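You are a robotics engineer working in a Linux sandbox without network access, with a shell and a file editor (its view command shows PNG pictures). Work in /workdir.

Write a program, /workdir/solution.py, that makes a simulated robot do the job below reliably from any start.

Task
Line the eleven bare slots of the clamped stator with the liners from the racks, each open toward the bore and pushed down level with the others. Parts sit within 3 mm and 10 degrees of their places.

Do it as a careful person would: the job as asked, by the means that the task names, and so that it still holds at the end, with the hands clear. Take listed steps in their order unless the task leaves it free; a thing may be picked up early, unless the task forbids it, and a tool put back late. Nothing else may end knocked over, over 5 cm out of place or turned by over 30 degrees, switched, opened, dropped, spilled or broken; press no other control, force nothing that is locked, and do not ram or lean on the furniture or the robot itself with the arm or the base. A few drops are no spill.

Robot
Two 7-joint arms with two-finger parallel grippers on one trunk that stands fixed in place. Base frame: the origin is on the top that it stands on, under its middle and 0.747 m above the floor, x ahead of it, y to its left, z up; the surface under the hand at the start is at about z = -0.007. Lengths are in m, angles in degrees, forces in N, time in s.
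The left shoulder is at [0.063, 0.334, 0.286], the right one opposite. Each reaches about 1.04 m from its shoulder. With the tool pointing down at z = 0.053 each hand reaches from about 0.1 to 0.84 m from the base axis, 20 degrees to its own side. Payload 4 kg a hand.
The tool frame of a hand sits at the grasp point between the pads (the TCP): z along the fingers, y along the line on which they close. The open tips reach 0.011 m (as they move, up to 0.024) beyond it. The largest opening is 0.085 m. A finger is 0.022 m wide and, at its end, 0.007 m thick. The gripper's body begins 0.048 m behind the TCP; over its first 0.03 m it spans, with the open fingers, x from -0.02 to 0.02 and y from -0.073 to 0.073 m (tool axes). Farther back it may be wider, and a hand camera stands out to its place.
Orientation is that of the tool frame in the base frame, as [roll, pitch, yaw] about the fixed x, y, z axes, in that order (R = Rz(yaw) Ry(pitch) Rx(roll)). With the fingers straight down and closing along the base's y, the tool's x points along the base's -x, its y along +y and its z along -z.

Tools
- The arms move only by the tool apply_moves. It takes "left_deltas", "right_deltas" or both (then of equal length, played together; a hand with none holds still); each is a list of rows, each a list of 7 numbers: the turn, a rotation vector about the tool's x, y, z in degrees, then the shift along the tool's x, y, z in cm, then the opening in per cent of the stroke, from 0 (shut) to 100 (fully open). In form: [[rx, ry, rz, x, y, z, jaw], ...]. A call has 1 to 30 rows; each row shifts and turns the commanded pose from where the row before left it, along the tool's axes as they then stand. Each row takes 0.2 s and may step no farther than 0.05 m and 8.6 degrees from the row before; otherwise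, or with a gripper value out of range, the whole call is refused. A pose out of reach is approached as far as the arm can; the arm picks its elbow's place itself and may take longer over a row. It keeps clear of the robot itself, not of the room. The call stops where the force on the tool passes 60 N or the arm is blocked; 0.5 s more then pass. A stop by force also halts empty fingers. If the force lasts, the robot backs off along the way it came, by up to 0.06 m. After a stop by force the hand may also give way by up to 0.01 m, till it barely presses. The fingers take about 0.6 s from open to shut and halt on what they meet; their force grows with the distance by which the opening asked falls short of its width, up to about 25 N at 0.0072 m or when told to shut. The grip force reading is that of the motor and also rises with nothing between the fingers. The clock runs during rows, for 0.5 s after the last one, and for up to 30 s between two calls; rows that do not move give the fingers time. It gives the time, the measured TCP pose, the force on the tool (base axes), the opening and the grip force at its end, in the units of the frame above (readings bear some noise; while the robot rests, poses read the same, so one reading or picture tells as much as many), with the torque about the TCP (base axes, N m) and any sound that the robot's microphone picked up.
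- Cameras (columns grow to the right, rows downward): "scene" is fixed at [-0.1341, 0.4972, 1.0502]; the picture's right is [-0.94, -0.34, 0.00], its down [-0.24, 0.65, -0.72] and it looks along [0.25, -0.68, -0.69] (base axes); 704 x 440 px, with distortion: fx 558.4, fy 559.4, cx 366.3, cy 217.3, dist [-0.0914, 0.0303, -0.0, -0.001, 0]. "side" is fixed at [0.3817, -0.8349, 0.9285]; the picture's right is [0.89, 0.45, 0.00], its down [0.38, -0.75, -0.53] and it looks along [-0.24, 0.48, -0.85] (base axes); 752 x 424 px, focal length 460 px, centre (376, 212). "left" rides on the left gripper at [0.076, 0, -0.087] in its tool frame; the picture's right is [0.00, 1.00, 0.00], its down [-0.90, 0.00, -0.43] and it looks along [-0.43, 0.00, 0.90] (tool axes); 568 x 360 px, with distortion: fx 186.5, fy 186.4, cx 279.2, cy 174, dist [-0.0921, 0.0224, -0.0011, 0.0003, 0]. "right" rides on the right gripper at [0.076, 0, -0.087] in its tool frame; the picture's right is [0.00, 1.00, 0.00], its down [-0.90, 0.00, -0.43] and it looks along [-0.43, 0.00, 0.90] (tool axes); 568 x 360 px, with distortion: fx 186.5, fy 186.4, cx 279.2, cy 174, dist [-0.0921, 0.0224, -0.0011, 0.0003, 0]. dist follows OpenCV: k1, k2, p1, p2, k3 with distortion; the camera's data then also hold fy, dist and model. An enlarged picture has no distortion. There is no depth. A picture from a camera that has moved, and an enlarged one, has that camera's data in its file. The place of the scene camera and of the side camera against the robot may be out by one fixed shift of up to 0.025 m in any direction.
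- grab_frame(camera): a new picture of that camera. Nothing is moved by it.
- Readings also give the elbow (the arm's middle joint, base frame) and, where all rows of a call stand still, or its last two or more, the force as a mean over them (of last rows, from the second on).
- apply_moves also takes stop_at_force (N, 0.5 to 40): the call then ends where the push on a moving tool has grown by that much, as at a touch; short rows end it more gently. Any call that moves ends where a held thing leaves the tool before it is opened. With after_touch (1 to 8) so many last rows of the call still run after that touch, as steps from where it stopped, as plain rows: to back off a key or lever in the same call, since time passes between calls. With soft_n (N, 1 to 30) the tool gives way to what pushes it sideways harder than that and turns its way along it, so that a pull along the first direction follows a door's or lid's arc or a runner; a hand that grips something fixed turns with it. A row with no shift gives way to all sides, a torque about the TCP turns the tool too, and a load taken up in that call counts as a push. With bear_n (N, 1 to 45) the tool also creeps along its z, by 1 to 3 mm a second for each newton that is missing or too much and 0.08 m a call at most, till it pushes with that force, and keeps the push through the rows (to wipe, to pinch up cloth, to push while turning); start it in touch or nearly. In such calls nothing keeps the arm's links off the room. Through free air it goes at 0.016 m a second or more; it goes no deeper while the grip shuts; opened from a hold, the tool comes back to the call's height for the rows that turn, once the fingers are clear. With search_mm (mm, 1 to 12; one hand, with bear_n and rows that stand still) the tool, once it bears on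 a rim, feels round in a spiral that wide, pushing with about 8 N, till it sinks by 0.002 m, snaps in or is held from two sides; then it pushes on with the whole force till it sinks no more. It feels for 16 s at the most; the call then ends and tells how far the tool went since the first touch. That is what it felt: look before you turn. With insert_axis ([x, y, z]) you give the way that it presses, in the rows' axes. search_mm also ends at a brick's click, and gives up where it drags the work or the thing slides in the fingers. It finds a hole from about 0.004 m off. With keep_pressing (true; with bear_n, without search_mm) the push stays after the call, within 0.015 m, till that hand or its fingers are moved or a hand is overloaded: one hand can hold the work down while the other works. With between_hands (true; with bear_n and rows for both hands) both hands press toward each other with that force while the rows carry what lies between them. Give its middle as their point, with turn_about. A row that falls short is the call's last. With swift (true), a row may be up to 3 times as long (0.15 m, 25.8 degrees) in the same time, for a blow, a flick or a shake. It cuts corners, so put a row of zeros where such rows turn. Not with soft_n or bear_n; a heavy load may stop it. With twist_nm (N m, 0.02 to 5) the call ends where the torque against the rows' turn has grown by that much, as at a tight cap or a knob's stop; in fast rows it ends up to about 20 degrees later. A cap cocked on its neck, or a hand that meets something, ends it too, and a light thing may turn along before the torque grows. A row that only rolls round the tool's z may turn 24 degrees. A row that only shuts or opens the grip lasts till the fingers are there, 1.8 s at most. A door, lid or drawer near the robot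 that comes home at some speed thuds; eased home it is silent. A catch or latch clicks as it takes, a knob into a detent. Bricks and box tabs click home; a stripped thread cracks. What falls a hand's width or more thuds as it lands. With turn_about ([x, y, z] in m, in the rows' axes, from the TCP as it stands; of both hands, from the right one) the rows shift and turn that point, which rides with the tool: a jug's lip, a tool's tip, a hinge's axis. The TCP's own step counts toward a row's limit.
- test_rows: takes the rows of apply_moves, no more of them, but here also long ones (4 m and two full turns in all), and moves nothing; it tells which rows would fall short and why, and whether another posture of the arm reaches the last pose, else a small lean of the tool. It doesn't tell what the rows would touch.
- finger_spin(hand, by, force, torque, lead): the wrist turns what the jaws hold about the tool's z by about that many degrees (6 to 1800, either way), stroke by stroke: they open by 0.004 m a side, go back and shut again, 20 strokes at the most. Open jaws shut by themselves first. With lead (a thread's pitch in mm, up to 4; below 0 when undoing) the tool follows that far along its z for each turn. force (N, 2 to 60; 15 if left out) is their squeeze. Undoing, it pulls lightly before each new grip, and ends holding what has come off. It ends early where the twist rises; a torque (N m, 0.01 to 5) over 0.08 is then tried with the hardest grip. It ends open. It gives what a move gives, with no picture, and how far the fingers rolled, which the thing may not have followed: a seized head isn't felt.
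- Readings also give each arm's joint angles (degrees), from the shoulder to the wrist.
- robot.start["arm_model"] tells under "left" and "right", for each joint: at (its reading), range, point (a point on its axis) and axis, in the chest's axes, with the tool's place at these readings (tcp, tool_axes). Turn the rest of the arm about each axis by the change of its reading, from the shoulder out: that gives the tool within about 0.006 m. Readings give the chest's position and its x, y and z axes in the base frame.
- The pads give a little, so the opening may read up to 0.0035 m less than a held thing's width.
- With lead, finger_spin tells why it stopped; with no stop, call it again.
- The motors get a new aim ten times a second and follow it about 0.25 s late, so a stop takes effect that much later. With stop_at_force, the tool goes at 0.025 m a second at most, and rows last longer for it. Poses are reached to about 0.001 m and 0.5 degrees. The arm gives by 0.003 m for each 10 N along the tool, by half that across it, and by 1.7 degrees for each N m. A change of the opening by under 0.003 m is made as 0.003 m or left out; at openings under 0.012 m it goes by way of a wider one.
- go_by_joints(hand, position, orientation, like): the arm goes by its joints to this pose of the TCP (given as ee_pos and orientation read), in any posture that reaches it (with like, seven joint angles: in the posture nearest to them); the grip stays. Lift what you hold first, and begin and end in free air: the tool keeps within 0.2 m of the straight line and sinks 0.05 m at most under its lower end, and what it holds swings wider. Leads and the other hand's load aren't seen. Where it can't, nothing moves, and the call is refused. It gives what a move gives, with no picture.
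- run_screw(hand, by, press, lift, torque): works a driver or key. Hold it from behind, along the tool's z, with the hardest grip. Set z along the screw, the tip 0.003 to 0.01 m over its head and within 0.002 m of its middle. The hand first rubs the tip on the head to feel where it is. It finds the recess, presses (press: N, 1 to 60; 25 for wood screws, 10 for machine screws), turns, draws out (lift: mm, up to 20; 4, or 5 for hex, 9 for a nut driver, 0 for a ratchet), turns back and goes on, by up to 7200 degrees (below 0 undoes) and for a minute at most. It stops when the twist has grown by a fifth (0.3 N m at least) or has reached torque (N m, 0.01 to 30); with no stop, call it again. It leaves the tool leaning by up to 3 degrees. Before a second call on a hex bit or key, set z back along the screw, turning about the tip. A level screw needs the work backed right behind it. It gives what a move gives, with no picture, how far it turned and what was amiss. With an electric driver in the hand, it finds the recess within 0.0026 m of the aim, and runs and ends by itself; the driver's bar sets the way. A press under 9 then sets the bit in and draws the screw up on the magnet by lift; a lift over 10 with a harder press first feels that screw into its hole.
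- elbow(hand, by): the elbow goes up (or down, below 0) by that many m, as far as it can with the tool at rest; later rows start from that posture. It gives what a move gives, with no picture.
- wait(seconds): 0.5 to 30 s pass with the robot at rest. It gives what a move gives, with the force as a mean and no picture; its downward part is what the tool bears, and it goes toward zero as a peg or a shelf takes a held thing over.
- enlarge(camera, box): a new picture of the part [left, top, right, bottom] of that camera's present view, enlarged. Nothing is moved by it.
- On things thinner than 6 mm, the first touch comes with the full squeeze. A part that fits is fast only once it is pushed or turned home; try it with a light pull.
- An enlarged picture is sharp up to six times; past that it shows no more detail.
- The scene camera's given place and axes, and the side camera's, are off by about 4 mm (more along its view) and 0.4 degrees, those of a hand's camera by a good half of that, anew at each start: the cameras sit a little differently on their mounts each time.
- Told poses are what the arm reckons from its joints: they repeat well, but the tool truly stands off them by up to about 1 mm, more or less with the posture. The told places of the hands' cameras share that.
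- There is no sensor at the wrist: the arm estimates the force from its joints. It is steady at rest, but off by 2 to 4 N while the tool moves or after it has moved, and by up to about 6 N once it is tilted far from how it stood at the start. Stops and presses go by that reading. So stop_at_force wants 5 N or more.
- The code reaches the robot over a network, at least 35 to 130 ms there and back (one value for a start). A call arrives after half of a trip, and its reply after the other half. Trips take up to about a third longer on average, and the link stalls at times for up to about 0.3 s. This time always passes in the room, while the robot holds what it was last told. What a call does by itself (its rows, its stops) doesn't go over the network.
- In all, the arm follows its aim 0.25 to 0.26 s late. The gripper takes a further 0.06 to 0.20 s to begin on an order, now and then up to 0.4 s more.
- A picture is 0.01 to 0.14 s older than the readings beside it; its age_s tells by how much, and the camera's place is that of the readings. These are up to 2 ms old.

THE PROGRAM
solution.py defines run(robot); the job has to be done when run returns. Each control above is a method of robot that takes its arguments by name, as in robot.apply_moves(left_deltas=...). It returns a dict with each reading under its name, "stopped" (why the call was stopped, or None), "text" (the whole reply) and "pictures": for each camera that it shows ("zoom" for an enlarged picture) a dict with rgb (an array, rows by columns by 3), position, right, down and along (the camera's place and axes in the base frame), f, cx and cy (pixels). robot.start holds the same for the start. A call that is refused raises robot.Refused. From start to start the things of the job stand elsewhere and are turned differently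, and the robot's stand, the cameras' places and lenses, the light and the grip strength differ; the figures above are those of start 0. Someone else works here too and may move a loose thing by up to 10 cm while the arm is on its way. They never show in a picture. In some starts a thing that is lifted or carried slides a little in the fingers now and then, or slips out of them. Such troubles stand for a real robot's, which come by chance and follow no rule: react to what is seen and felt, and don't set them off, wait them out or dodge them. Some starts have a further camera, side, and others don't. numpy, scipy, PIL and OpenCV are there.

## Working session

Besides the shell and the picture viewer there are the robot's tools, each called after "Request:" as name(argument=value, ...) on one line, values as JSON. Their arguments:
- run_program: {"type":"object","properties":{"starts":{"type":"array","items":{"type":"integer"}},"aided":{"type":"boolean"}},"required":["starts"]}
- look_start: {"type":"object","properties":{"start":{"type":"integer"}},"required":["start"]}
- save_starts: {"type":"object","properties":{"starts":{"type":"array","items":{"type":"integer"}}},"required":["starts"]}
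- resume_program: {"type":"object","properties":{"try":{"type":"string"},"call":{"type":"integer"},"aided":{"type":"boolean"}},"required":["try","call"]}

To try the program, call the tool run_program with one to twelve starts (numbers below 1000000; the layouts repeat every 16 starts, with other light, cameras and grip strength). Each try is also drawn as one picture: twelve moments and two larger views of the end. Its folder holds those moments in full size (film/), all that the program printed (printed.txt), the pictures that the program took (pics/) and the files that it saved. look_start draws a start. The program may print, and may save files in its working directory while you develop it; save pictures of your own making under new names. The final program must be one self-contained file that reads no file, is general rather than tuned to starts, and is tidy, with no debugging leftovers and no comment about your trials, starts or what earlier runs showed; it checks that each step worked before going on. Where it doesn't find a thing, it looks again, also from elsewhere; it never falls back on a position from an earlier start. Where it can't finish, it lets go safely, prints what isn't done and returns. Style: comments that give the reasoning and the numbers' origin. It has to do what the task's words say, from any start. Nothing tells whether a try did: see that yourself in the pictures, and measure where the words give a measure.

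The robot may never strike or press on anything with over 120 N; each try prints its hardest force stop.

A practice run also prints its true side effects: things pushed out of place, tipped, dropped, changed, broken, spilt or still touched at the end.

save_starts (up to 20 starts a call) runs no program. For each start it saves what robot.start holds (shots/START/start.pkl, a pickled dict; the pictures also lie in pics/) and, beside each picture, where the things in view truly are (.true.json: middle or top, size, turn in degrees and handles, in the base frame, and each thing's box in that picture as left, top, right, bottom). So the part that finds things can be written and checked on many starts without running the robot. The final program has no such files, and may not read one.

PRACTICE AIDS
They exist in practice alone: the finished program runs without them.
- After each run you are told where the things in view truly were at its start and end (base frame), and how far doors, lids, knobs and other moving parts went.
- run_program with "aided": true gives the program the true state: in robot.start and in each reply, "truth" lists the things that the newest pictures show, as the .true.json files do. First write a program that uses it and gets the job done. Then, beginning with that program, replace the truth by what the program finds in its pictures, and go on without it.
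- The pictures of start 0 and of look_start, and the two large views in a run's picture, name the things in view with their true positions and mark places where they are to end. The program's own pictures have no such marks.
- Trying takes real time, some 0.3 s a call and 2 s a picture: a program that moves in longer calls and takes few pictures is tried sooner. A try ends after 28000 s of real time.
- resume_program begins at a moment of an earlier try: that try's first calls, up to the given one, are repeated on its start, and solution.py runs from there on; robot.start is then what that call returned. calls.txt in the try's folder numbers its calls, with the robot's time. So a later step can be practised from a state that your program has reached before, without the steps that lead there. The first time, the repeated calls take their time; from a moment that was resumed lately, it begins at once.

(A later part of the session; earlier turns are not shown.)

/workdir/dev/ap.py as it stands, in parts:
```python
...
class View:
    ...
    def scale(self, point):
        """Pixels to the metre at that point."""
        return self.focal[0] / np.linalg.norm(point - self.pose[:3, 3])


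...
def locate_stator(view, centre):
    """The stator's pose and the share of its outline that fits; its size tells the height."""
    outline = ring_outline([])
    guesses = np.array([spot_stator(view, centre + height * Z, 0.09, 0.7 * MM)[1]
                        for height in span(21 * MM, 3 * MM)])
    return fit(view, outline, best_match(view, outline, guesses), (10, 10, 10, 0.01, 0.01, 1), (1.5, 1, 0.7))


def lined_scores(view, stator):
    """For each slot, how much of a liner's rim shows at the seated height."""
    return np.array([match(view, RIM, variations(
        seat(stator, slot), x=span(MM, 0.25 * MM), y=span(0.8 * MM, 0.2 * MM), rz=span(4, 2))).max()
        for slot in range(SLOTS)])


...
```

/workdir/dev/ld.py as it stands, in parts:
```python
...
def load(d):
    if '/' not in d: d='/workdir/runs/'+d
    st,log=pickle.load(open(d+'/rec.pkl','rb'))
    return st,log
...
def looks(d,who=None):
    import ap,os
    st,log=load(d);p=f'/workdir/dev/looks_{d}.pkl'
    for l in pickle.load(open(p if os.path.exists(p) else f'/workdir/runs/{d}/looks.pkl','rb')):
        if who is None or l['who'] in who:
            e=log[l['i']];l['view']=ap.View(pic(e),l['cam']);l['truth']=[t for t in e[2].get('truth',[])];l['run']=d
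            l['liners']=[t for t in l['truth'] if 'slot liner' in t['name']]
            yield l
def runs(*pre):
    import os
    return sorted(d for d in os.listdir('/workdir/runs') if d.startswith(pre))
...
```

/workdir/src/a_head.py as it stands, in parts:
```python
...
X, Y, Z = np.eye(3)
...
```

```bash
cd /workdir && cat src/c_plan.py src/d_arm.py; cat dev/tr.py dev/drop.py dev/rec.py dev/build.sh dev/show.sh
```

```text
# ---------------------------------------------------------------- planning

# Balls (x, y, z, radius; tool frame) that cover the hand: linkage, body, wrist,
# hand camera and its strut, the box opposite, and the wrist's sensor head.
HAND_BALLS = MM * np.array(
    [(0, y, -72, 25) for y in (-50, -17, 17, 50)] + [(0, 0, z, 44) for z in range(-115, -300, -45)]
    + [(82, 0, -103, 25), (50, 0, -120, 20), (-43, 0, -105, 27),
       (60, 28, -157, 27), (60, -28, -157, 27)])
LINK_RADIUS = 0.055
# The trunk between the arms: its foot, the plate on that, and the post leaning back.
TRUNK = [rod_distance((0, 0, 0), (0, 0, 0.03), 0.06),
         box_distance(shift((-0.02, 0, 0.098)), (0.088, 0.028, 0.012)),
         rod_distance((0, 0, 0.1), (-0.21, 0, 0.8), 0.022)]
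JOINT_MARGIN = np.array([10, 8, 10, 1.5, 10, 4, 10])   # room for the elbow's own drift
CLEARANCE, TIGHT_CLEARANCE = 12 * MM, 4 * MM   # on the way; at the work, if need be


class Chain:
    """The kinematics of one arm, for many postures at once."""

    def __init__(self, start, hand):
        model = start["arm_model"][hand]
        chest = shift(start["chest position"])
        chest[:3, :3] = np.transpose(start["chest axes"])
        self.at, self.limits = np.array(model["at"]), np.array(model["range"])
        self.points = apply(chest, model["point"])
        self.axes = unit(np.array(model["axis"]) @ chest[:3, :3].T)
        tool = shift(model["tcp"])
        tool[:3, :3] = np.transpose(model["tool_axes"])
        self.tool = chest @ tool
        # With all joints at zero the arm is upright and its axes are +-z and y by turns.
        tool, points, axes = self.frames(np.zeros((1, 7)))
        self.upright_tool, self.signs = tool[0, :3, :3], np.sign(axes[0].sum(1))
        self.foot = points[0, 0] * (1, 1, 0)
        self.shoulder = self.foot + points[0, 1, 2] * Z
        self.upper, self.fore = np.diff(points[0, [1, 3, 5], 2])
        # Drawn-in postures high over the bench, to park in or to pass through.
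        options = [self.stances([downward(self.foot + 0.2 * heading(yaw) + 0.45 * Z, yaw)], [])
                   for yaw in range(-150, 151, 30)]
        self.rests = np.array([q[cost.argmin()] for q, cost in options if len(q)])

    def frames(self, q):
        """The tool's pose and each joint's point and axis, for each row of q."""
        motion = np.tile(np.eye(4), (len(q), 1, 1))
        points, axes = [], []
        for point, axis, angle in zip(self.points, self.axes, np.radians(q - self.at).T):
            points.append(motion[:, :3, :3] @ point + motion[:, :3, 3])
            axes.append(motion[:, :3, :3] @ axis)
            motion[:, :3, :3] @= Rotation.from_rotvec(angle[:, None] * axis).as_matrix()
            motion[:, :3, 3] = points[-1] - motion[:, :3, :3] @ point
        return motion @ self.tool, np.stack(points, 1), np.stack(axes, 1)

    def follow(self, q, pose):
        """The postures nearest to q that reach the pose, and which of them are valid."""
        for _ in range(12):
            tool, points, axes = self.frames(q)
            twist = Rotation.from_matrix(pose[:3, :3] @ tool[:, :3, :3].transpose(0, 2, 1))
            # 0.3 m, the hand's length, makes turns comparable with shifts.
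            error = np.hstack([pose[:3, 3] - tool[:, :3, 3], 0.3 * twist.as_rotvec()])
            reached = np.linalg.norm(error, axis=1) < 0.3 * MM
            if reached.all():
                break
            rates = np.concatenate([np.cross(axes, tool[:, None, :3, 3] - points), 0.3 * axes], 2)
            normal = rates.transpose(0, 2, 1) @ rates + 1e-5 * np.eye(6)
            step = np.degrees(rates @ np.linalg.solve(normal, error[..., None]))[..., 0]
            q = q + step / np.maximum(1, np.abs(step).max(1, keepdims=True) / 15)
        spare = np.minimum(q - self.limits[:, 0], self.limits[:, 1] - q)
        # A nearly straight elbow follows rows badly.
        return q, reached & (spare > JOINT_MARGIN).all(1) & (q[:, 3] > 20)

    def postures(self, pose):
        """Postures that reach the pose, with how far each swings the elbow from upright."""
        wrist = pose[:3, 3] - pose[:3, 2] * np.linalg.norm(self.tool[:3, 3] - self.points[5])
        reach = wrist - self.shoulder
        cosine = (reach @ reach - self.upper ** 2 - self.fore ** 2) / (2 * self.upper * self.fore)
        if not -0.86 < cosine < 0.97:
            return np.empty((0, 7)), np.empty(0)
        bend = np.arccos(cosine)
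        lean = np.arccos(unit(reach)[2]) - np.arctan2(self.fore * np.sin(bend),
                                                      self.upper + self.fore * cosine)
        swings = np.array([1.0, -15, 15, -30, 30, -45, 45])   # 1, as 0 may be singular
        upper = (Rotation.from_rotvec(swings[:, None] * unit(reach), degrees=True)
                 * Rotation.from_euler("ZY", [np.radians(bearing(reach)), lean]))
        hand = ((upper * Rotation.from_rotvec(bend * Y)).inv()
                * Rotation.from_matrix(pose[:3, :3] @ self.upright_tool.T))

        def both_ways(rotation):
            angles = rotation.as_euler("ZYZ", degrees=True)
            return angles, (angles * (1, -1, 1) + (360, 180, 360)) % 360 - 180

        elbow = np.full((len(swings), 1), np.degrees(bend))
        seeds = [np.hstack([a, elbow, b]) for a in both_ways(upper) for b in both_ways(hand)]
        q, valid = self.follow(np.vstack(seeds) * self.signs, pose)
        return q[valid], np.abs(np.tile(swings, 4))[valid]

    def body(self, q):
        """The arm in that posture, as obstacles for the other one."""
        (tool,), (points,), _ = self.frames(q[None])
        return [rod_distance(self.shoulder, points[3], LINK_RADIUS),
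                rod_distance(points[3], points[5], LINK_RADIUS),
                rod_distance(points[5], apply(tool, -0.04 * Z), 0.075),
                rod_distance(*apply(tool, [(0.07, 0, -0.11), (0.06, 0, -0.16)]), 0.05)]

    def gaps(self, q, obstacles, tip_balls=(), root=True):
        """For each posture, its gaps to the obstacles and to the arm's own root."""
        tool, points, _ = self.frames(q)
        balls = np.vstack([HAND_BALLS, *tip_balls])
        hand = balls[:, :3] @ tool[:, :3, :3].transpose(0, 2, 1) + tool[:, None, :3, 3]
        elbow, wrist = points[:, 3:4], points[:, 5:6]
        t = np.linspace(0, 1, 6)[:, None]
        centres = np.concatenate(
            [hand, wrist + t * (elbow - wrist), elbow + 0.7 * t * (self.shoulder - elbow)], 1)
        radii = np.r_[balls[:, 3], np.full(2 * len(t), LINK_RADIUS)]
        gaps = [(distance(centres) - radii).min(1) for distance in obstacles]
        if root:
            gaps += [(rod_distance(self.shoulder, end, LINK_RADIUS)(hand) - balls[:, 3]).min(1)
                     for end in (self.foot, elbow)]
        return np.transpose(gaps)

    def stances(self, poses, obstacles, tip_balls=()):
        """Postures at poses[0] from which straight moves reach the other poses, with costs."""
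        first, swing = self.postures(poses[0])
        if not len(first):
            return first, swing
        q, good, gap, spare = first, True, np.inf, np.inf
        for pose in poses:
            q, valid = self.follow(q, pose)
            good = good & valid
            gap = np.minimum(gap, self.gaps(q, obstacles, tip_balls))
            spare = np.minimum(spare, (self.limits[:, 1] - np.abs(q) - JOINT_MARGIN).min(1))
        # In degrees of joint travel that are worth avoiding the flaw: a swung elbow, a
        # wound-up arm, a joint near its end, a narrow gap.
        cost = (swing + 0.3 * np.abs(first[:, [2, 4]]).sum(1) + 10 * np.maximum(0, 6 - spare)
                + 0.25 * (np.maximum(0, 35 - gap / MM) ** 2).sum(1))
        good = good & (gap.min(1) > TIGHT_CLEARANCE)
        return first[good], cost[good]

    def passable(self, a, b, obstacles, tip_balls):
        """Whether the joints may run straight from posture a to posture b."""
        t = np.linspace(0, 1, int(np.abs(b - a).max() / 2) + 8)[:, None]
        q = a + t * (b - a)
        tcp = self.frames(q)[0][:, :3, 3]
        # go_by_joints refuses to stray by 0.2 m or to sink by 0.05 m.
        if (np.linalg.norm(tcp - tcp[0] - t * (tcp[-1] - tcp[0]), axis=1).max() > 0.16
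                or tcp[:, 2].min() < min(tcp[0, 2], tcp[-1, 2]) - 0.035):
            return False
        gap = self.gaps(q, obstacles, tip_balls).min(1)
        return gap.min() > min(CLEARANCE, gap[0] - MM, gap[-1] - MM)

    def route(self, a, b, obstacles, tip_balls):
        """The shortest passable series of postures from a to b, or None."""
        nodes = [a, b, *self.rests]
        for q in (a, b, (a + b) / 2):
            for height in (0.04, 0.12, 0.22):
                over, valid = self.follow(q[None], raised(self.frames(q[None])[0][0], height))
                nodes += list(over[valid])
        gaps = self.gaps(np.array(nodes), obstacles, tip_balls).min(1)
        if gaps[1] < 0:
            return None
        nodes[2:] = itertools.compress(nodes[2:], gaps[2:] > TIGHT_CLEARANCE)
        queue, reached = [(0.0, [0])], set()
        while queue:
            length, path = heapq.heappop(queue)
            here = path[-1]
            if here in reached or (
                    here and not self.passable(nodes[path[-2]], nodes[here], obstacles, tip_balls)):
                continue
            if here == 1:
                return [nodes[i] for i in path[1:]]
            reached.add(here)
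            for i in set(range(len(nodes))) - reached:
                # Each stop on the way takes about as long as 20 degrees of travel.
                travel = np.linalg.norm(nodes[i] - nodes[here]) + 20
                heapq.heappush(queue, (length + travel, path + [i]))
        return None


# ---------------------------------------------------------------- the arms

def tip_reach(opening):
    """How far the fingertips stand beyond the TCP; they draw back on an arc as they open."""
    return TIP_REACH - 12.5 * MM * (opening / STROKE) ** 3


def finger_balls(opening):
    """Balls that cover the fingertips, the fingers and their links at this opening."""
    half, tip = opening / MM / 2, tip_reach(opening) / MM
    balls = [(0, half + 8, tip - 28, 13), (0, half / 2 + 11, -38, 21)]
    for x in (-1, 1):
        balls += [(7 * x, half + 3.5, tip - 4, 4), (5.5 * x, half + 4, tip - 13, 6.5),
                  (6 * x, half + 24, -28, 11), (6 * x, half / 2 + 40, -48, 13)]
    return [MM * np.array([x, side * y, z, r]) for side in (-1, 1) for x, y, z, r in balls]


class Arm:
    """One arm with its gripper and hand camera."""

    def __init__(self, robot, hand):
        self.robot, self.hand, self.reply = robot, hand, robot.start
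        self.chain = Chain(robot.start, hand)
        self.aim, self.opening = self.pose, STROKE   # as last commanded
        self.lens = View(robot.start["pictures"][hand])
        self.camera = np.linalg.inv(self.pose) @ self.lens.pose   # in the tool frame
        self.held = None   # the pose of the liner in the fingers, in the tool frame

    @property
    def pose(self):
        pose = shift(self.reply[self.hand + "_ee_pos"])
        angles = self.reply[self.hand + "_orientation"]
        pose[:3, :3] = Rotation.from_euler("xyz", angles, degrees=True).as_matrix()
        return pose

    @property
    def joints(self):
        return np.array(self.reply[self.hand + "_joint angles"], float)

    @property
    def width(self):
        return self.reply[self.hand + "_grip_width"]

    def tip_balls(self):
        """Balls that cover the fingers as they stand, and what they hold."""
        balls = finger_balls(self.width)
        if self.held is not None:
            balls += [(*apply(self.held, z * Z), 11 * MM) for z in np.linspace(0, LINER_LENGTH - 5 * MM, 6)]
        return balls

    def note(self, reply, aim):
        """Takes in a move's reply; False if the move was stopped or fell short."""
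        self.reply = reply
        arrived = not reply["stopped"] and np.linalg.norm((self.pose - aim)[:3, 3]) < 3 * MM
        self.aim = aim if arrived else self.pose
        if self.held is not None and self.width < LINER_WIDTH / 2:
            self.held = None
            raise Setback("a liner slipped out of the fingers", self.pose[:3, 3])
        return arrived

    def move(self, pose, step=20 * MM, **options):
        """Moves straight to the pose, by that step a row; False if it did not get there."""
        start = self.aim
        twist, way = turn_between(start, pose), (pose - start)[:3, 3]
        count = int(max(np.linalg.norm(way) / step, np.linalg.norm(twist) / 5)) + 1
        poses = [shift(way * t) @ start @ turn(twist * t) for t in np.linspace(0, 1, count + 1)]
        rows = [np.r_[twist / count, 100 * way / count @ here[:3, :3], 100 * self.opening / STROKE].tolist()
                for here in poses[:-1]]
        for first in range(0, count, 30):
            reply = self.robot.apply_moves(**{self.hand + "_deltas": rows[first:first + 30]}, **options)
            if not self.note(reply, poses[min(first + 30, count)]):
                return False
        return True

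    def lift(self, height, step=20 * MM, **options):
        return self.move(raised(self.aim, height), step, **options)

    def settle(self, pose, point):
        """Moves to the pose and trims it till this point of the tool is where it belongs."""
        self.move(pose)
        # The arm follows in steps of about 1 mm, so the demand is eased from try to try.
        for tolerance in MM * np.array([0.35, 0.5, 0.65, 0.8]):
            miss = (apply(pose, point) - apply(self.pose, point)) * (1, 1, 0)
            if np.linalg.norm(miss) < tolerance:
                break
            self.move(shift(miss) @ self.aim)

    def grip(self, opening):
        self.opening = opening
        rows = [[0, 0, 0, 0, 0, 0, 100 * opening / STROKE]] * 2
        self.note(self.robot.apply_moves(**{self.hand + "_deltas": rows}), self.aim)

    def take_posture(self, q):
        pose = self.chain.frames(q[None])[0][0]
        angles = Rotation.from_matrix(pose[:3, :3]).as_euler("xyz", degrees=True)
        try:
            reply = self.robot.go_by_joints(hand=self.hand, position=pose[:3, 3].tolist(),
                                            orientation=angles.tolist(), like=q.tolist())
        except self.robot.Refused as refusal:
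            raise Blocked(f"the {self.hand} arm refused a move: {refusal}") from None
        if not self.note(reply, pose):
            raise Blocked(f"the {self.hand} arm was stopped on its way")

    def look(self, points):
        """An enlarged picture that takes in these points."""
        camera = self.pose @ self.camera
        uv = self.lens.project(points, camera)
        box = np.clip([uv.min(0) - 2, uv.max(0) + 2], 0, self.lens.rgb.shape[1::-1])
        reply = self.robot.enlarge(camera=self.hand, box=box.astype(int).ravel().tolist())
        return View(reply["pictures"]["zoom"], camera)

    def calibrate(self):
        """Corrects the camera's place on the hand by where it sees the pads; False if it doesn't."""
        self.grip(STROKE)
        view = self.look(apply(self.pose, MM * np.array([(11, -58, -30), (11, 58, -30), (11, 0, 15)])))
        seen, share = locate_tool(view, self.pose, self.width)
        if share > 0.7:
            self.camera = np.linalg.inv(seen) @ view.pose
        return share > 0.7



# ---- dev tracing
import copy as _copy, inspect as _inspect
def _wrap(owner, name, show):
    f = owner[name] if isinstance(owner, dict) else getattr(owner, name)
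    def g(*a, **k):
        r = f(*a, **k); show(r, *a); return r
    if isinstance(owner, dict): owner[name] = g
    else: setattr(owner, name, g)
def _true(c):
    T = [t for t in ROBOT.last.get('truth', []) if 'slot liner' in t['name']]
    return min(T, key=lambda t: np.linalg.norm(t['centre'] - c)) if T else None
def _held(r, view, liner):
    E = np.linalg.inv(liner) @ r[0]
    print('   held', round(r[1], 2), E[:3, 3] * 1e3, turn_between(liner, r[0]))
    t = _true(apply(liner, .038 * Z))
    if t:
        d, e = [np.r_[(t['centre'] - apply(L, .038 * Z)) @ L[:3, :3] * 1e3, (t['yaw'] + 270 - bearing(L[:, 0])) % 360 - 180] for L in (liner, r[0])]
        if max(abs(d).max(), abs(e).max()) > 2.5: print('   !! slid', len(ROBOT.log) - 1, d.round(1), 'err', e.round(1), t['tilt'])
def _stray(r, views, *a):
    if r[1] is None: return
    t = _true(r[1][:3, 3])
    print('  stray', len(ROBOT.log) - 1, len(views), round(r[0], 2), r[1][:3, 3] * 1e3, 'tilt', np.degrees(np.arccos(abs(r[1][2, 2]))).round(1), t and ((t['centre'] - r[1][:3, 3]) * 1e3, t['tilt']))
_wrap(globals(), 'locate_held', _held)
_wrap(globals(), 'spot_stray', _stray)
for _n in ('locate_slot', 'locate_standing', 'locate_stator', 'locate_leaflet', 'locate_tool'):
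    _wrap(globals(), _n, lambda r, *a, n=_n: print('   share', n, round(r[1], 2)))
_wrap(globals(), 'spot_rack', lambda r, *a: print('   share rack', round(r[0], 2)))
_wrap(globals(), 'lined_scores', lambda r, *a: print('   lined', (r * 100).astype(int)))
_note = Arm.note
def note(self, reply, aim):
    who = [f.function for f in _inspect.stack()[1:5]]
    off = np.array(reply[self.hand + '_ee_pos']) - aim[:3, 3]
    if 'push_home' in who:
        f = _inspect.stack()[2].frame.f_locals
        if 'force' in f and aim[2, 3] < f['level'][2, 3]: print('   push', round((reply[self.hand + '_ee_pos'][2] - f['level'][2, 3]) * 1e3, 1), f['force'])
    elif reply['stopped'] or np.linalg.norm(off) > .003 or 'heard' in reply:
        print('   !!', len(ROBOT.log) - 1, reply['time'], '<'.join(who), str(reply['stopped'])[:64], reply[self.hand + '_wrist_force'], reply[self.hand + '_grip_width'], (off * 1e3).round(1), reply.get('heard', ''))
    return _note(self, reply, aim)
Arm.note = note
_wrap(Job, 'pick', lambda r, s, arm, liner, hold: print(arm.hand, arm.reply['time'], -turn_between(np.eye(4), hold)[1].round(), (hold[2, 3] * 1e3).round(), liner[:2, 3], r))
_wrap(Job, 'take_up', lambda arm, s, stray: print('  took', len(ROBOT.log) - 1, arm.hand, arm.width, np.degrees(np.arccos(-arm.pose[2, 2])).round(), arm.held[:3, 2]))
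_wrap(Job, 'put_down', lambda r, s, arm: print('  put', len(ROBOT.log) - 1, np.degrees(np.arccos(-arm.pose[2, 2])).round(), apply(np.linalg.inv(s.bench), s.lost_at)))
_look, LOOKS = Arm.look, []
def look(self, *a, **k):
    v = _look(self, *a, **k); f = _inspect.currentframe().f_back
    if f.f_code.co_name[0] == '<': f = f.f_back
    loc = {k: x for k, x in f.f_locals.items() if isinstance(x, (np.ndarray, int, float))}
    job = f.f_locals.get('self', self)
    LOOKS.append(dict(i=len(self.robot.log) - 1, who=f.f_code.co_name, hand=self.hand, cam=v.pose, mount=self.camera, tool=self.pose, loc=loc,
                      job={k: _copy.deepcopy(x) for k, x in vars(job).items() if k in ('stator', 'bench', 'leaflet', 'white', 'racks', 'liners', 'bare')}))
    return v
Arm.look = look

# ---- dev: practise the recovery by letting go of some liners on the way
_travel, _count = Job.travel, [0]
def travel(self, arm, q):
    if arm.held is not None and _inspect.stack()[1].function == 'line_slots':
        _count[0] += 1
        if _count[0] in (2, 6, 10):
            t = min(1, np.random.default_rng(int(abs(arm.pose[0, 3]) * 1e5)).uniform(0.3, 1.1)); a = arm.joints
            with contextlib.suppress(Blocked): _travel(self, arm, a + max(0, t - .15) * (q - a))
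            arm.held = None; arm.opening = 0.016
            arm.move(arm.chain.frames((a + t * (q - a))[None])[0][0], 10 * MM)
            raise Setback('practice drop', arm.pose[:3, 3])
    _travel(self, arm, q)
Job.travel = travel

# ---- dev recorder
import pickle as _pk, traceback as _tb
class _Rec:
    def __init__(s, robot):
        s._r = robot; s.start = robot.start; s.Refused = robot.Refused; s.log = []
    def __getattr__(s, name):
        def call(**kw):
            try:
                r = getattr(s._r, name)(**kw)
            except s._r.Refused as e:
                s.log.append((name, kw, str(e))); raise
            d = dict(r); d['pictures'] = {k: {**v, 'rgb': cv2.imencode('.png', v['rgb'])[1]} for k, v in r.get('pictures', {}).items()}
            d['who'] = [f.name for f in _tb.extract_stack()[-6:-1]]
            s.log.append((name, kw, d)); s.last = r
            return r
        return call
_run = run
def run(robot):
    np.set_printoptions(precision=2, suppress=True, linewidth=200)
    global ROBOT
    ROBOT = rec = _Rec(robot)
    try:
        _run(rec)
    except Exception:
        print(_tb.format_exc())
    _pk.dump((robot.start, rec.log), open('rec.pkl', 'wb'))
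    _pk.dump(LOOKS, open('looks.pkl', 'wb'))
    print(' ' * 3000)
#!/bin/bash
# build.sh [dev tail]
cd /workdir
cat src/a_head.py src/b_view.py src/b2_stator.py src/b3_bench.py $(ls src/b[45]*.py 2>/dev/null) src/c_plan.py src/d_arm.py $(ls src/[ef]*.py 2>/dev/null) > dev/ap.py
cat dev/ap.py "$@" > solution.py
for d in /workdir/runs/$1*; do echo "== $(basename $d)"; grep -v -E '^(   held|   share|   lined|   push|left|right| *$)' $d/printed.txt | sed 's/array//g' | cut -c1-${2:-190}; done
```

```bash
cd /workdir && ls runs | tail -4; dev/show.sh 015 150 | awk '/== .*8/{f=1} f' | head -60; cat dev/ld.py
```

```text
014_start27
014_start8
015_start17
015_start8
== 015_start8
Setback: practice drop.
  stray 83 3 0.63 [ 350.32 -162.71    6.72] tilt 87.5 (([-0.32,  0.71, -2.72]), 90)
  stray 89 3 0.95 [ 350.15 -161.61    5.62] tilt 87.9 (([-0.15, -0.39, -1.62]), 90)
   !! 95 170.2 move<lift<take_up<g stopped in row 11 (right hand): the force on the tool changed by [0.2, -0.1, 4.4] 0.0281 [0.  0.3 2.8] 
   !! 97 172.1 grip<take_up<g<retrieve None [0.0, 1.4, 4.3] 0.0124 [-0.4  0.3 -0. ] crack
  took 98 right 0.0124 45.0 [-0.73  0.    0.68]
   !! 102 189.2 move<lift<put_down<g stopped in row 19 (right hand): the force on the tool changed by [1.1, 0.6, 1.7] 0.0124 [-0.2  0.6  6.8] 
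  put 104 47.0 [ 0.14 -0.28  0.04]
  stray 110 3 0.48 [ 608.22 -421.55   34.71] tilt 1.7 (([-0.22, -1.45,  3.29]), 180)
  stray 116 3 0.49 [ 608.11 -421.66   39.42] tilt 5.4 (([-0.11, -1.34, -1.42]), 180)
   !! slid 127 [  1.5  -0.6   0.  179. ] err [   1.7   -0.4    0.4 -178.7] 180
   !! slid 129 [  1.2  -0.2  -0.5 178.9] err [  -0.3    0.    -0.8 -179.5] 180
   !! 130 255.5 move<settle<insert<line_slots None [0.7, 1.7, 11.1] 0.0092 [1.1 0.7 3.7] 
   !! 133 258.3 move<lift<insert<line_slots stopped in row 4 (right hand): the force on the tool changed by  [0.5, 1.2, 5.9] 0.0092 [-0.4 -0.   8.8] 
   !! slid 136 [  1.7   0.4  -0.6 178.8] err [   1.6    0.7    0.1 -174.6] 178
   !! 137 261.6 move<settle<insert<line_slots None [0.2, -0.3, 9.8] 0.0092 [-0.2 -0.7  3.9] 
   !! 140 264.4 move<lift<insert<line_slots stopped in row 3 (right hand): the force on the tool changed by  [-0.7, 0.2, 5.4] 0.0092 [ 0.5 -0.2  9.1] 
   !! slid 143 [  1.1   0.2  -0.4 177.6] err [   1.7    0.7    0.3 -176.3] 178
   !! 144 267.4 move<settle<insert<line_slots None [-1.1, 0.0, 12.9] 0.0092 [0.1 0.3 3.7] 
   !! 147 270.3 move<lift<insert<line_slots stopped in row 4 (right hand): the force on the tool changed by  [0.5, 0.2, 5.2] 0.0092 [0.5 0.9 9.3] 
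   !! slid 150 [  1.   -1.1  -0.6 178.2] err [  -0.2   -0.3   -0.9 -173.7] 179
   !! 151 273.7 move<settle<insert<line_slots None [1.3, 1.9, 11.8] 0.0092 [-0.5 -0.4  2.9] 
   !! 152 274.9 move<lift<insert<line_slots stopped in row 3 (right hand): the force on the tool changed by  [0.2, 0.1, 4.8] 0.0092 [-0.5 -0.3  9.2] 
   !! slid 155 [  1.4  -0.2  -1.  177.7] err [   2.4   -0.1   -0.6 -179.1] 176
   !! 156 279.1 move<settle<insert<line_slots None [-0.3, 1.2, 11.4] 0.0092 [-0.3 -1.3  3. ] 
   !! 159 282.0 move<lift<insert<line_slots stopped in row 4 (right hand): the force on the tool changed by  [0.2, 0.8, 4.2] 0.0092 [0.3 0.8 9. ] 
   !! slid 162 [  0.1  -0.7  -1.7 177.2] err [   2.2   -0.4   -1.3 -174.7] 176
   !! 164 286.7 move<lift<insert<line_slots stopped in row 4 (right hand): the force on the tool changed by  [0.6, 1.2, 4.9] 0.0092 [ 0.4 -0.1 11.6] 
   !! slid 167 [  0.5  -0.5  -1.9 176.5] err [   2.9   -0.2   -1.6 -175.5] 179
   !! 170 293.0 move<lift<insert<line_slots stopped in row 5 (right hand): the force on the tool changed by  [0.2, 0.9, 2.5] 0.0092 [-0.2  0.8 11.6] 
Setback: a liner does not go into its slot.
   !! 176 305.8 move<lift<put_down<g stopped in row 19 (right hand): the force on the tool changed by [0.9, 0.2, 2.7] 0.0092 [0.6 0.2 6.3] 
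  put 178 6.0 [ 0.14 -0.16  0.04]
  stray 201 3 0.4 [ 533.24 -333.72   34.11] tilt 3.0 (([-0.24,  0.72,  3.89]), 180)
  stray 207 3 0.45 [ 532.33 -332.6    35.13] tilt 3.2 (([ 0.67, -0.4 ,  2.87]), 180)
  stray 213 3 0.45 [ 530.98 -331.03   30.78] tilt 3.6 (([ 2.02, -1.97,  7.22]), 180)
  stray 219 3 0.5 [ 534.25 -333.56   34.  ] tilt 3.9 (([-1.25,  0.56,  4.  ]), 180)
   !! 233 393.9 move<settle<insert<line_slots None [-0.2, 0.5, 14.4] 0.0092 [0.9 0.4 3.9] 
   !! 236 396.7 move<lift<insert<line_slots stopped in row 4 (right hand): the force on the tool changed by  [0.7, 1.0, 4.5] 0.0092 [0.8 0.1 9.2] 
   !! 240 399.9 move<settle<insert<line_slots None [-0.1, -0.1, 8.9] 0.0092 [-0.8 -0.5  3.6] 
   !! 242 401.9 move<lift<insert<line_slots stopped in row 3 (right hand): the force on the tool changed by  [-0.7, -0.6, 5.7] 0.0092 [-0.1  0.5  9.4]
   !! 246 405.1 move<settle<insert<line_slots None [0.0, 0.6, 12.2] 0.0092 [ 0.4 -0.2  3.4] 
   !! 248 407.2 move<lift<insert<line_slots stopped in row 4 (right hand): the force on the tool changed by  [0.2, 0.4, 4.8] 0.0092 [-0.8  0.7  9.2] 
   !! 252 410.4 move<settle<insert<line_slots None [-2.0, 3.0, 13.7] 0.0092 [ 0.2 -1.1  3.2] 
   !! 254 412.4 move<lift<insert<line_slots stopped in row 4 (right hand): the force on the tool changed by  [-1.2, 0.3, 5.7] 0.0092 [-0.1  0.2  9.5] 
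   !! 258 415.6 move<settle<insert<line_slots None [-0.4, 0.7, 9.6] 0.0092 [ 0.2 -0.3  3.2] 
   !! 260 417.6 move<lift<insert<line_slots stopped in row 4 (right hand): the force on the tool changed by  [0.7, 0.9, 3.9] 0.0092 [-0.2  0.4  9.2] 
   !! 264 420.9 move<settle<insert<line_slots None [-0.2, 1.2, 11.7] 0.0092 [ 0.6 -0.2  3.5] 
   !! 266 423.0 move<lift<insert<line_slots stopped in row 4 (right hand): the force on the tool changed by  [1.0, 0.9, 6.6] 0.0092 [-0.2 -0.   9.3] 
   !! 273 429.0 move<lift<insert<line_slots stopped in row 3 (right hand): the force on the tool changed by  [0.0, -0.5, 4.2] 0.0092 [ 0.3  0.5 12.2] 
Setback: a liner does not go into its slot.
   !! 280 443.7 move<lift<put_down<g stopped in row 17 (right hand): the force on the tool changed by [-0.1, 1.2, 2.1] 0.0092 [ 0.2 -0.6  6.9] 
  put 282 1.0 [0.14 0.16 0.04]
  stray 304 3 0.59 [326.47 -93.32  37.11] tilt 0.3 (([-0.47,  0.32,  0.89]), 0)
  stray 310 3 0.57 [325.91 -92.85  36.79] tilt 1.1 (([ 0.09, -0.15,  1.21]), 0)
  stray 318 3 0.27 [326.39 -83.63  49.68] tilt 27.3 (([ -0.39,  -9.37, -11.68]), 0)
  stray 325 3 0.32 [ 192.31 -115.72   69.81] tilt 51.2 (([-10.31,  -8.28, -23.81]), 0)
  stray 329 2 0.35 [ 290.65 -390.9    43.15] tilt 36.8 (([ 74.35, 125.9 ,   6.85]), 0)
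  stray 335 3 0.25 [ 307.29 -365.69   86.19] tilt 24.8 (([ 57.71, 100.69, -36.19]), 0)
import pickle,cv2,glob,numpy as np
def load(d):
    if '/' not in d: d='/workdir/runs/'+d
    st,log=pickle.load(open(d+'/rec.pkl','rb'))
    return st,log
def pic(e):
    p=dict(e[2]['pictures']['zoom'] if 'zoom' in e[2]['pictures'] else list(e[2]['pictures'].values())[0]);p['rgb']=cv2.imdecode(p['rgb'],1);return p
def zooms(log): return [(i,e) for i,e in enumerate(log) if e[0]=='enlarge' and isinstance(e[2],dict)]
from scipy.spatial.transform import Rotation as _R
def toolpose(r,h):
    P=np.eye(4);P[:3,3]=r[h+'_ee_pos'];P[:3,:3]=_R.from_euler('xyz',r[h+'_orientation'],degrees=True).as_matrix();return P
def before(log,i):
    while not(isinstance(log[i][2],dict) and 'time' in log[i][2]):i-=1
    return log[i][2]
def draw(view,items,up=2,gain=1.0,crop=None):
    im=cv2.resize((view.rgb*gain).clip(0,255).astype(np.uint8),None,fx=up,fy=up,interpolation=cv2.INTER_CUBIC)
    for pts,col in items:
        for u,v in view.project(pts)*up:
            if 0<=u<im.shape[1] and 0<=v<im.shape[0]: im[int(v),int(u)]=col
    if crop is not None:
        uv=view.project(crop)*up;lo=np.maximum(uv.min(0)-20,0).astype(int);hi=(uv.max(0)+20).astype(int);im=im[lo[1]:hi[1],lo[0]:hi[0]]
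    return np.ascontiguousarray(im)
def looks(d,who=None):
    import ap,os
    st,log=load(d);p=f'/workdir/dev/looks_{d}.pkl'
    for l in pickle.load(open(p if os.path.exists(p) else f'/workdir/runs/{d}/looks.pkl','rb')):
        if who is None or l['who'] in who:
            e=log[l['i']];l['view']=ap.View(pic(e),l['cam']);l['truth']=[t for t in e[2].get('truth',[])];l['run']=d
            l['liners']=[t for t in l['truth'] if 'slot liner' in t['name']]
            yield l
def runs(*pre):
    import os
    return sorted(d for d in os.listdir('/workdir/runs') if d.startswith(pre))
def mont(ims,n=3,size=(640,360),out='/workdir/pics/m.png'):
    ims=[cv2.resize(i,size) for i in ims]
    while len(ims)%n: ims.append(ims[0]*0)
    cv2.imwrite(out,np.vstack([np.hstack(ims[i:i+n]) for i in range(0,len(ims),n)])[...,::-1])
```

```bash
cd /workdir && cat dev/falls.py | head -20; grep lined runs/015_start8/printed.txt | head -5; sed -n 92,101p runs/015_start8/calls.txt | cut -c1-200; cat > dev/t40.py <<'E'
from falls import *
st,log=load('015_start8')
for i in (95,96,97,98):
    print(i,log[i][2]['text'][:900]);print()
print([ (t['name'],t.keys()) for t in st['truth']][:3])
E
cd dev && python t40.py
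```

```text
import sys;sys.path.insert(0,'/workdir/dev')
from ld import *
from ap import *
np.set_printoptions(precision=2,suppress=True,linewidth=200)
def falls(*pre):
    for d in runs(*pre):
        G=[]
        for l in looks(d,['inspect']):
            if G and np.allclose(G[-1][0]['loc']['point'],l['loc']['point']) and len(G[-1])<3: G[-1].append(l)
            else: G.append([l])
        yield from G
   lined [ 1  1  4  6  3  5  5  3  2 44  9 17 32 37 36 38 39 41 42 48 73 69  1  1]
   lined [ 1  2  4  6  4  7  4  2  3 54 33 47 41 32 35 36 36 38 47 52 71 77  4  2]
   lined [ 4  4  5  4  4  4  7  4  8 66 62 40 38 30 30 60 39 45 59 76 77 84 14  7]
   lined [ 5  5  5  5  2  2  2  4  5 64 49 52 55 48 50 63 80 76 63 76 63 58  6  4]
   lined [ 3  4  5 90  2  5  3  3  4 80 54 47 46 39 37 38 40 43 59 71 88 83  3  2]
92 151.8 s apply_moves
93 155.5 s go_by_joints
94 161.6 s go_by_joints
95 167.3 s apply_moves
96 170.2 s apply_moves
97 171.0 s apply_moves
98 172.1 s apply_moves
99 175.1 s apply_moves
100 179.1 s go_by_joints
101 182.5 s go_by_joints
95 time: 170.2
left_ee_pos: [0.06, 0.1299, 0.4502]
left_orientation: [-180.0, 0.2, -90.0]
left_wrist_force: [4.3, -2.6, -0.4]
left_ft_torque: [0.3, 0.54, 0.07]
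left_grip_width: 0.0276
left_gripper_force: 0.1
left_joint angles: [84.0, -14.5, -3.6, 92.2, -0.9, 102.5, 2.3]
left_elbow: [0.054, 0.436, 0.6931]
right_ee_pos: [0.3409, -0.1302, 0.0238]
right_orientation: [180.0, 45.0, 106.6]
right_wrist_force: [0.2, -0.1, 4.4]
right_ft_torque: [0.65, 0.33, 0.18]
right_grip_width: 0.0281
right_gripper_force: 0.1
right_joint angles: [61.7, 54.2, -0.1, 102.8, 34.1, 63.0, 17.9]
right_elbow: [0.2261, -0.032, 0.5321]
right joints allow a turn about the tool's z of: [90.0, -190.0]
chest position: [0.0002, -0.0, 0.2858]
chest axes: [[1.0, 0.0, 0.0], [0.0, 1.0, 0.0], [0.0, 0.0, 1.0]]
stopped in row 11 (right hand): the force on the tool changed by as much as was asked; the commanded pose now lies on the row'

96 time: 171.0
left_ee_pos: [0.06, 0.1299, 0.4502]
left_orientation: [-180.0, 0.2, -90.0]
left_wrist_force: [4.1, -2.7, -0.6]
left_ft_torque: [0.3, 0.54, 0.05]
left_grip_width: 0.0276
left_gripper_force: 0.0
left_joint angles: [84.0, -14.5, -3.6, 92.2, -0.9, 102.5, 2.3]
left_elbow: [0.054, 0.436, 0.6931]
right_ee_pos: [0.3405, -0.1303, 0.0249]
right_orientation: [179.9, 45.0, 106.6]
right_wrist_force: [0.9, 0.3, 3.1]
right_ft_torque: [0.52, 0.28, 0.14]
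right_grip_width: 0.0281
right_gripper_force: 0.0
right_joint angles: [61.7, 54.0, -0.1, 102.9, 34.1, 63.0, 18.0]
right_elbow: [0.226, -0.0332, 0.5329]
right joints allow a turn about the tool's z of: [90.0, -180.0]
chest position: [0.0002, -0.0, 0.2858]
chest axes: [[1.0, 0.0, 0.0], [0.0, 1.0, 0.0], [0.0, 0.0, 1.0]]

97 time: 172.1
left_ee_pos: [0.06, 0.1299, 0.4502]
left_orientation: [-180.0, 0.2, -90.0]
left_wrist_force: [4.3, -2.8, -0.5]
left_mean force: [4.28, -2.77, -0.61]
left_ft_torque: [0.32, 0.53, 0.05]
left_grip_width: 0.0276
left_gripper_force: 0.1
left_joint angles: [84.0, -14.5, -3.6, 92.2, -0.9, 102.5, 2.3]
left_elbow: [0.054, 0.436, 0.6931]
right_ee_pos: [0.3405, -0.1299, 0.0253]
right_orientation: [179.9, 45.0, 106.5]
right_wrist_force: [0.0, 1.4, 4.3]
right_mean force: [0.49, 0.52, 3.31]
right_ft_torque: [0.39, 0.2, 0.22]
right_grip_width: 0.0124
right_gripper_force: 35.9
right_joint angles: [61.7, 53.9, -0.1, 102.9, 34.1, 63.1, 18.0]
right_elbow: [0.2261, -0.0331, 0.5342]
right joints allow a turn about the tool's z of: [90.0, -180.0]
chest position: [0.0002, -0.0, 0.2858]
chest axes: [[1.0, 0.0, 0.0], [0.0, 1.0, 0.0], [0.0, 0.0, 1.0]]
heard: crack

98 time: 175.1
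left_ee_pos: [0.06, 0.1299, 0.4502]
left_orientation: [-180.0, 0.2, -90.0]
left_wrist_force: [4.5, -2.6, -0.6]
left_ft_torque: [0.29, 0.55, 0.06]
left_grip_width: 0.0276
left_gripper_force: 0.2
left_joint angles: [84.0, -14.5, -3.6, 92.2, -0.9, 102.5, 2.3]
left_elbow: [0.054, 0.436, 0.6931]
right_ee_pos: [0.3406, -0.1304, 0.1644]
right_orientation: [179.9, 44.9, 106.5]
right_wrist_force: [1.3, -1.1, 0.9]
right_ft_torque: [0.3, 0.24, 0.32]
right_grip_width: 0.0124
right_gripper_force: 35.5
right_joint angles: [60.3, 37.5, -2.2, 101.2, 31.5, 79.0, 27.3]
right_elbow: [0.1918, -0.1099, 0.6201]
right joints allow a turn about the tool's z of: [140.0, -180.0]
chest position: [0.0002, -0.0, 0.2858]
chest axes: [[1.0, 0.0, 0.0], [0.0, 1.0, 0.0], [0.0, 0.0, 1.0]]

[('short slot liner', dict_keys(['name', 'centre', 'size', 'yaw', 'tilt', 'foot_top_z'])), ('short slot liner', dict_keys(['name', 'centre', 'size', 'yaw', 'tilt', 'foot_top_z'])), ('short slot liner', dict_keys(['name', 'centre', 'size', 'yaw', 'tilt', 'foot_top_z']))]
```

```bash
cd /workdir && cat > dev/x1.py <<'E'

def run(robot):
    np.set_printoptions(precision=4, suppress=True, linewidth=200)
    start = dict(robot.start)
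    print(start.keys())
    R = Rotation.from_euler('xyz', start['right_orientation'], degrees=True).as_matrix()
    def go(dz, o, n=1):
        return robot.apply_moves(right_deltas=[[0,0,0,*(100*dz/n*Z@R), o/85*100]]*n)
    def tr(r):
        T=[t for t in r.get('truth',[]) if 'liner' in t['name']]
        t=min(T,key=lambda t:np.linalg.norm(np.array(t['centre'])-r['right_ee_pos'])); return t['centre'],t['tilt'],t['yaw'],t['size']
    for o in (20,19.4,19,18.7,18.4,18.1,17.8,17.5,17.2,16.9,16.5,16,15):
        r=go(0,o,2)
        r2=go(.015,o,3)
        print(o,r['right_grip_width'],r['right_gripper_force'],r.get('heard'),r2['right_grip_width'],r2['right_gripper_force'],r2.get('heard'),tr(r2))
        go(-.015,o,5)
        go(0,24,1)
E
dev/build.sh dev/x1.py
```

```text
(no output)
```

Request:
resume_program(try="015_start8", call=97, aided=true)

```text
start 8: the program ran to its end; ended at 234 s after 52 calls; force stops 0; side effects: none; picture: runs/016_start8/film.png
truly, at the start (base frame, m): short slot liner middle [0.073, -0.058, 0.046], turned -31.0 degrees; short slot liner middle [0.1, -0.075, 0.046], turned -31.0 degrees; short slot liner middle [0.127, -0.091, 0.046], turned -31.0 degrees; short slot liner middle [0.155, -0.107, 0.046], turned -31.0 degrees; short slot liner middle [0.182, -0.124, 0.046], turned -31.0 degrees; short slot liner middle [0.21, -0.14, 0.046], turned -31.0 degrees; short slot liner middle [0.492, -0.441, 0.046], turned -82.0 degrees; short slot liner middle [0.496, -0.472, 0.046], turned -82.0 degrees; short slot liner middle [0.5, -0.504, 0.046], turned -82.0 degrees; short slot liner middle [0.505, -0.536, 0.046], turned -82.0 degrees; short slot liner middle [0.509, -0.567, 0.046], turned -82.0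 degrees; lining leaflet middle [0.588, -0.165, 0.132], turned -51.0 degrees; short liner rack middle [0.5, -0.504, 0.015], turned -82.0 degrees
truly, at the end (base frame, m): short slot liner middle [0.073, -0.058, 0.046], turned -31.0 degrees; short slot liner middle [0.1, -0.075, 0.046], turned -31.0 degrees; short slot liner middle [0.127, -0.091, 0.046], turned -31.0 degrees; short slot liner middle [0.155, -0.107, 0.046], turned -31.0 degrees; short slot liner middle [0.182, -0.124, 0.046], turned -31.0 degrees; short slot liner middle [0.21, -0.14, 0.046], turned -31.0 degrees; short slot liner middle [0.491, -0.441, 0.046], turned -82.0 degrees; short slot liner middle [0.496, -0.472, 0.046], turned -82.0 degrees; short slot liner middle [0.35, -0.162, 0.004], turned 16.0 degrees; short slot liner middle [0.365, -0.264, 0.05], turned -50.0 degrees; short slot liner middle [0.509, -0.567, 0.046], turned -82.0 degrees; long liner rack middle [0.141, -0.099, 0.015], turned -31.0 degrees; lining leaflet middle [0.588, -0.165, 0.132], turned -51.0 degrees; short liner rack middle [0.5, -0.504, 0.015], turned -82.0 degrees; long brass nut middle [0.018, 0.24, 0.018], turned -50.0 degrees
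dict_keys(['stopped', 'text', 'time', 'left_ee_pos', 'left_orientation', 'left_wrist_force', 'left_ft_torque', 'left_grip_width', 'left_gripper_force', 'left_joint angles', 'left_elbow', 'right_ee_pos', 'right_orientation', 'right_wrist_force', 'right_ft_torque', 'right_grip_width', 'right_gripper_force', 'right_joint angles', 'right_elbow', "right joints allow a turn about the tool's z of", 'chest position', 'chest axes', 'truth', 'pictures', 'arm_model'])
20 0.02 0.1 None 0.02 0.0 None ([0.35, -0.162, 0.004], 90, 16.0, [0.009, 0.018, 0.076])
19.4 0.0189 0.1 None 0.0189 0.1 None ([0.35, -0.162, 0.004], 90, 16.0, [0.009, 0.018, 0.076])
19 0.0189 0.2 None 0.0189 0.1 None ([0.35, -0.162, 0.004], 90, 16.0, [0.009, 0.018, 0.076])
18.7 0.0189 0.1 None 0.0189 0.1 None ([0.35, -0.162, 0.004], 90, 16.0, [0.009, 0.018, 0.076])
18.4 0.0184 0.9 None 0.0184 0.3 None ([0.35, -0.162, 0.019], 90, 15.0, [0.009, 0.018, 0.076])
18.1 0.0184 0.8 None 0.0184 0.5 None ([0.35, -0.162, 0.018], 90, 15.0, [0.009, 0.018, 0.076])
17.8 0.0179 1.5 None 0.0179 1.2 None ([0.35, -0.162, 0.019], 90, 15.0, [0.009, 0.018, 0.076])
17.5 0.0179 0.9 None 0.0179 0.5 None ([0.35, -0.162, 0.019], 90, 14.0, [0.009, 0.018, 0.076])
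17.2 0.0179 1.5 None 0.0179 2.1 None ([0.35, -0.162, 0.019], 90, 15.0, [0.009, 0.018, 0.076])
16.9 0.0177 2.9 None 0.0177 2.4 None ([0.35, -0.162, 0.019], 90, 14.0, [0.009, 0.018, 0.076])
16.5 0.0177 3.1 None 0.0177 3.3 None ([0.35, -0.162, 0.019], 90, 15.0, [0.009, 0.018, 0.076])
16 0.0177 2.9 None 0.0177 3.0 None ([0.35, -0.163, 0.019], 90, 15.0, [0.009, 0.018, 0.076])
15 0.0173 5.2 None 0.0173 4.8 None ([0.35, -0.162, 0.018], 90, 15.0, [0.009, 0.018, 0.076])
```

```bash
cd /workdir && sed -i 's/for o in (20,.*/for o in (14.5,14,13.5,13,12.5,12,11.5,11,10,9):/' dev/x1.py && dev/build.sh dev/x1.py
```

```text
(no output)
```

Request:
resume_program(try="015_start8", call=97, aided=true)

```text
start 8: the program ran to its end; ended at 222 s after 40 calls; force stops 0; side effects: none; picture: runs/017_start8/film.png
truly, at the start (base frame, m): short slot liner middle [0.073, -0.058, 0.046], turned -31.0 degrees; short slot liner middle [0.1, -0.075, 0.046], turned -31.0 degrees; short slot liner middle [0.127, -0.091, 0.046], turned -31.0 degrees; short slot liner middle [0.155, -0.107, 0.046], turned -31.0 degrees; short slot liner middle [0.182, -0.124, 0.046], turned -31.0 degrees; short slot liner middle [0.21, -0.14, 0.046], turned -31.0 degrees; short slot liner middle [0.492, -0.441, 0.046], turned -82.0 degrees; short slot liner middle [0.496, -0.472, 0.046], turned -82.0 degrees; short slot liner middle [0.5, -0.504, 0.046], turned -82.0 degrees; short slot liner middle [0.505, -0.536, 0.046], turned -82.0 degrees; short slot liner middle [0.509, -0.567, 0.046], turned -82.0 degrees; lining leaflet middle [0.588, -0.165, 0.132], turned -51.0 degrees; short liner rack middle [0.5, -0.504, 0.015], turned -82.0 degrees
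truly, at the end (base frame, m): short slot liner middle [0.073, -0.058, 0.046], turned -31.0 degrees; short slot liner middle [0.1, -0.075, 0.046], turned -31.0 degrees; short slot liner middle [0.127, -0.091, 0.046], turned -31.0 degrees; short slot liner middle [0.155, -0.107, 0.046], turned -31.0 degrees; short slot liner middle [0.182, -0.124, 0.046], turned -31.0 degrees; short slot liner middle [0.21, -0.14, 0.046], turned -31.0 degrees; short slot liner middle [0.491, -0.441, 0.046], turned -82.0 degrees; short slot liner middle [0.496, -0.472, 0.046], turned -82.0 degrees; short slot liner middle [0.35, -0.161, 0.004], turned 15.0 degrees; short slot liner middle [0.365, -0.264, 0.05], turned -50.0 degrees; short slot liner middle [0.509, -0.567, 0.046], turned -82.0 degrees; long liner rack middle [0.141, -0.099, 0.015], turned -31.0 degrees; lining leaflet middle [0.588, -0.165, 0.132], turned -51.0 degrees; short liner rack middle [0.5, -0.504, 0.015], turned -82.0 degrees; yellow capacitor middle [-0.021, 0.208, 0.038], turned -50.0 degrees; long brass nut middle [0.018, 0.24, 0.018], turned -50.0 degrees
dict_keys(['stopped', 'text', 'time', 'left_ee_pos', 'left_orientation', 'left_wrist_force', 'left_ft_torque', 'left_grip_width', 'left_gripper_force', 'left_joint angles', 'left_elbow', 'right_ee_pos', 'right_orientation', 'right_wrist_force', 'right_ft_torque', 'right_grip_width', 'right_gripper_force', 'right_joint angles', 'right_elbow', "right joints allow a turn about the tool's z of", 'chest position', 'chest axes', 'truth', 'pictures', 'arm_model'])
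14.5 0.0168 8.9 None 0.0168 8.5 None ([0.35, -0.162, 0.019], 90, 15.0, [0.009, 0.018, 0.076])
14 0.0168 7.8 None 0.0168 7.2 None ([0.35, -0.162, 0.019], 90, 11.0, [0.009, 0.018, 0.076])
13.5 0.0168 9.2 None 0.0168 9.7 None ([0.35, -0.162, 0.018], 90, 15.0, [0.009, 0.018, 0.076])
13 0.0168 10.8 None 0.0168 9.8 None ([0.35, -0.162, 0.018], 90, 15.0, [0.009, 0.018, 0.076])
12.5 0.0161 13.1 None 0.0161 13.7 None ([0.351, -0.162, 0.019], 90, 13.0, [0.009, 0.018, 0.076])
12 0.0161 13.4 None 0.0161 13.3 None ([0.35, -0.162, 0.019], 90, 10.0, [0.009, 0.018, 0.076])
11.5 0.0161 15.9 None 0.0161 16.0 None ([0.35, -0.163, 0.018], 90, 15.0, [0.009, 0.018, 0.076])
11 0.0156 16.2 None 0.0156 16.6 None ([0.35, -0.162, 0.018], 90, 15.0, [0.009, 0.018, 0.076])
10 0.0152 17.1 None 0.0152 17.2 None ([0.35, -0.163, 0.018], 90, 1.0, [0.009, 0.018, 0.076])
9 0.0145 20.4 None 0.0145 20.3 None ([0.35, -0.162, 0.019], 90, -168.0, [0.009, 0.018, 0.076])
```

```bash
cd /workdir/dev && cat > t41.py <<'E'
from falls import *
import collections
for d in runs('008','009','010','011','012','013','015'):
    try: L=list(looks(d))
    except Exception as e: continue
    for l in L:
        if l['who'] in('find_stator','survey_stator','survey') :
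            v=l['view']; m=l['loc'].get('middle')
            if m is None or v.scale(m)<1500: continue
            s,share=locate_stator(v,m)
            sc=lined_scores(v,s); f=ndimage.uniform_filter1d(np.minimum(sc,.3),11,mode='wrap')*11; k=f.argmin()
            print(d,round(share,2),'margin',np.diff(np.sort(f)[:2]).round(2),(np.roll(sc,6-k)*100).astype(int))
E
timeout 500 python t41.py
```

```text
012_start4 0.04 margin [0.] [2 0 0 0 0 0 0 0 0 0 0 0 0 0 1 1 1 1 1 1 0 1 1 5]
012_start8 0.93 margin [0.26] [63  0  2  1  1  3  6  4  6  6  2  3 36  9 16 35 29 38 37 37 41 42 46 65]
013_start16 0.08 margin [0.] [1 0 0 0 0 0 0 0 0 0 0 0 0 0 0 0 1 2 5 4 2 7 1 2]
013_start18 0.94 margin [0.18] [97 11  7  3  3  2  4  3  1  3  5  7 43 42 41 39 37 43 70 65 58 68 85 89]
013_start19 0.08 margin [0.01] [ 1  0  0  0  0  0  0  0  0  0  0  0  0  4 12 22  8  4  1  0  1  0  2  1]
013_start21 0.95 margin [0.2] [84  2  3  2  4  3  3  4  5  9  9 10 46 40 39 43 44 43 39 40 42 51 63 86]
013_start22 0.07 margin [0.] [ 1  0  0  0  0  0  0  0  0  0  0  0  0  0  2  1  1  0  1 10  4 22 14  3]
013_start24 0.94 margin [0.25] [92  4  1  1  0  0  4  1  0  2  1  4 44 39 39 38 36 30 46 59 55 62 79 90]
013_start27 0.94 margin [0.24] [92  3  2  7  7  3  4  5  8 11  6  6 50 41 52 51 44 39 39 45 43 63 92 97]
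015_start17 0.92 margin [0.22] [92  2  2  2  1  2  2  2  4  5  4  8 47 40 36 26 27 26 36 34 45 54 77 80]
015_start8 0.94 margin [0.27] [69  1  1  1  1  4  6  3  5  5  3  2 44  9 17 32 37 36 38 39 41 42 48 73]
```

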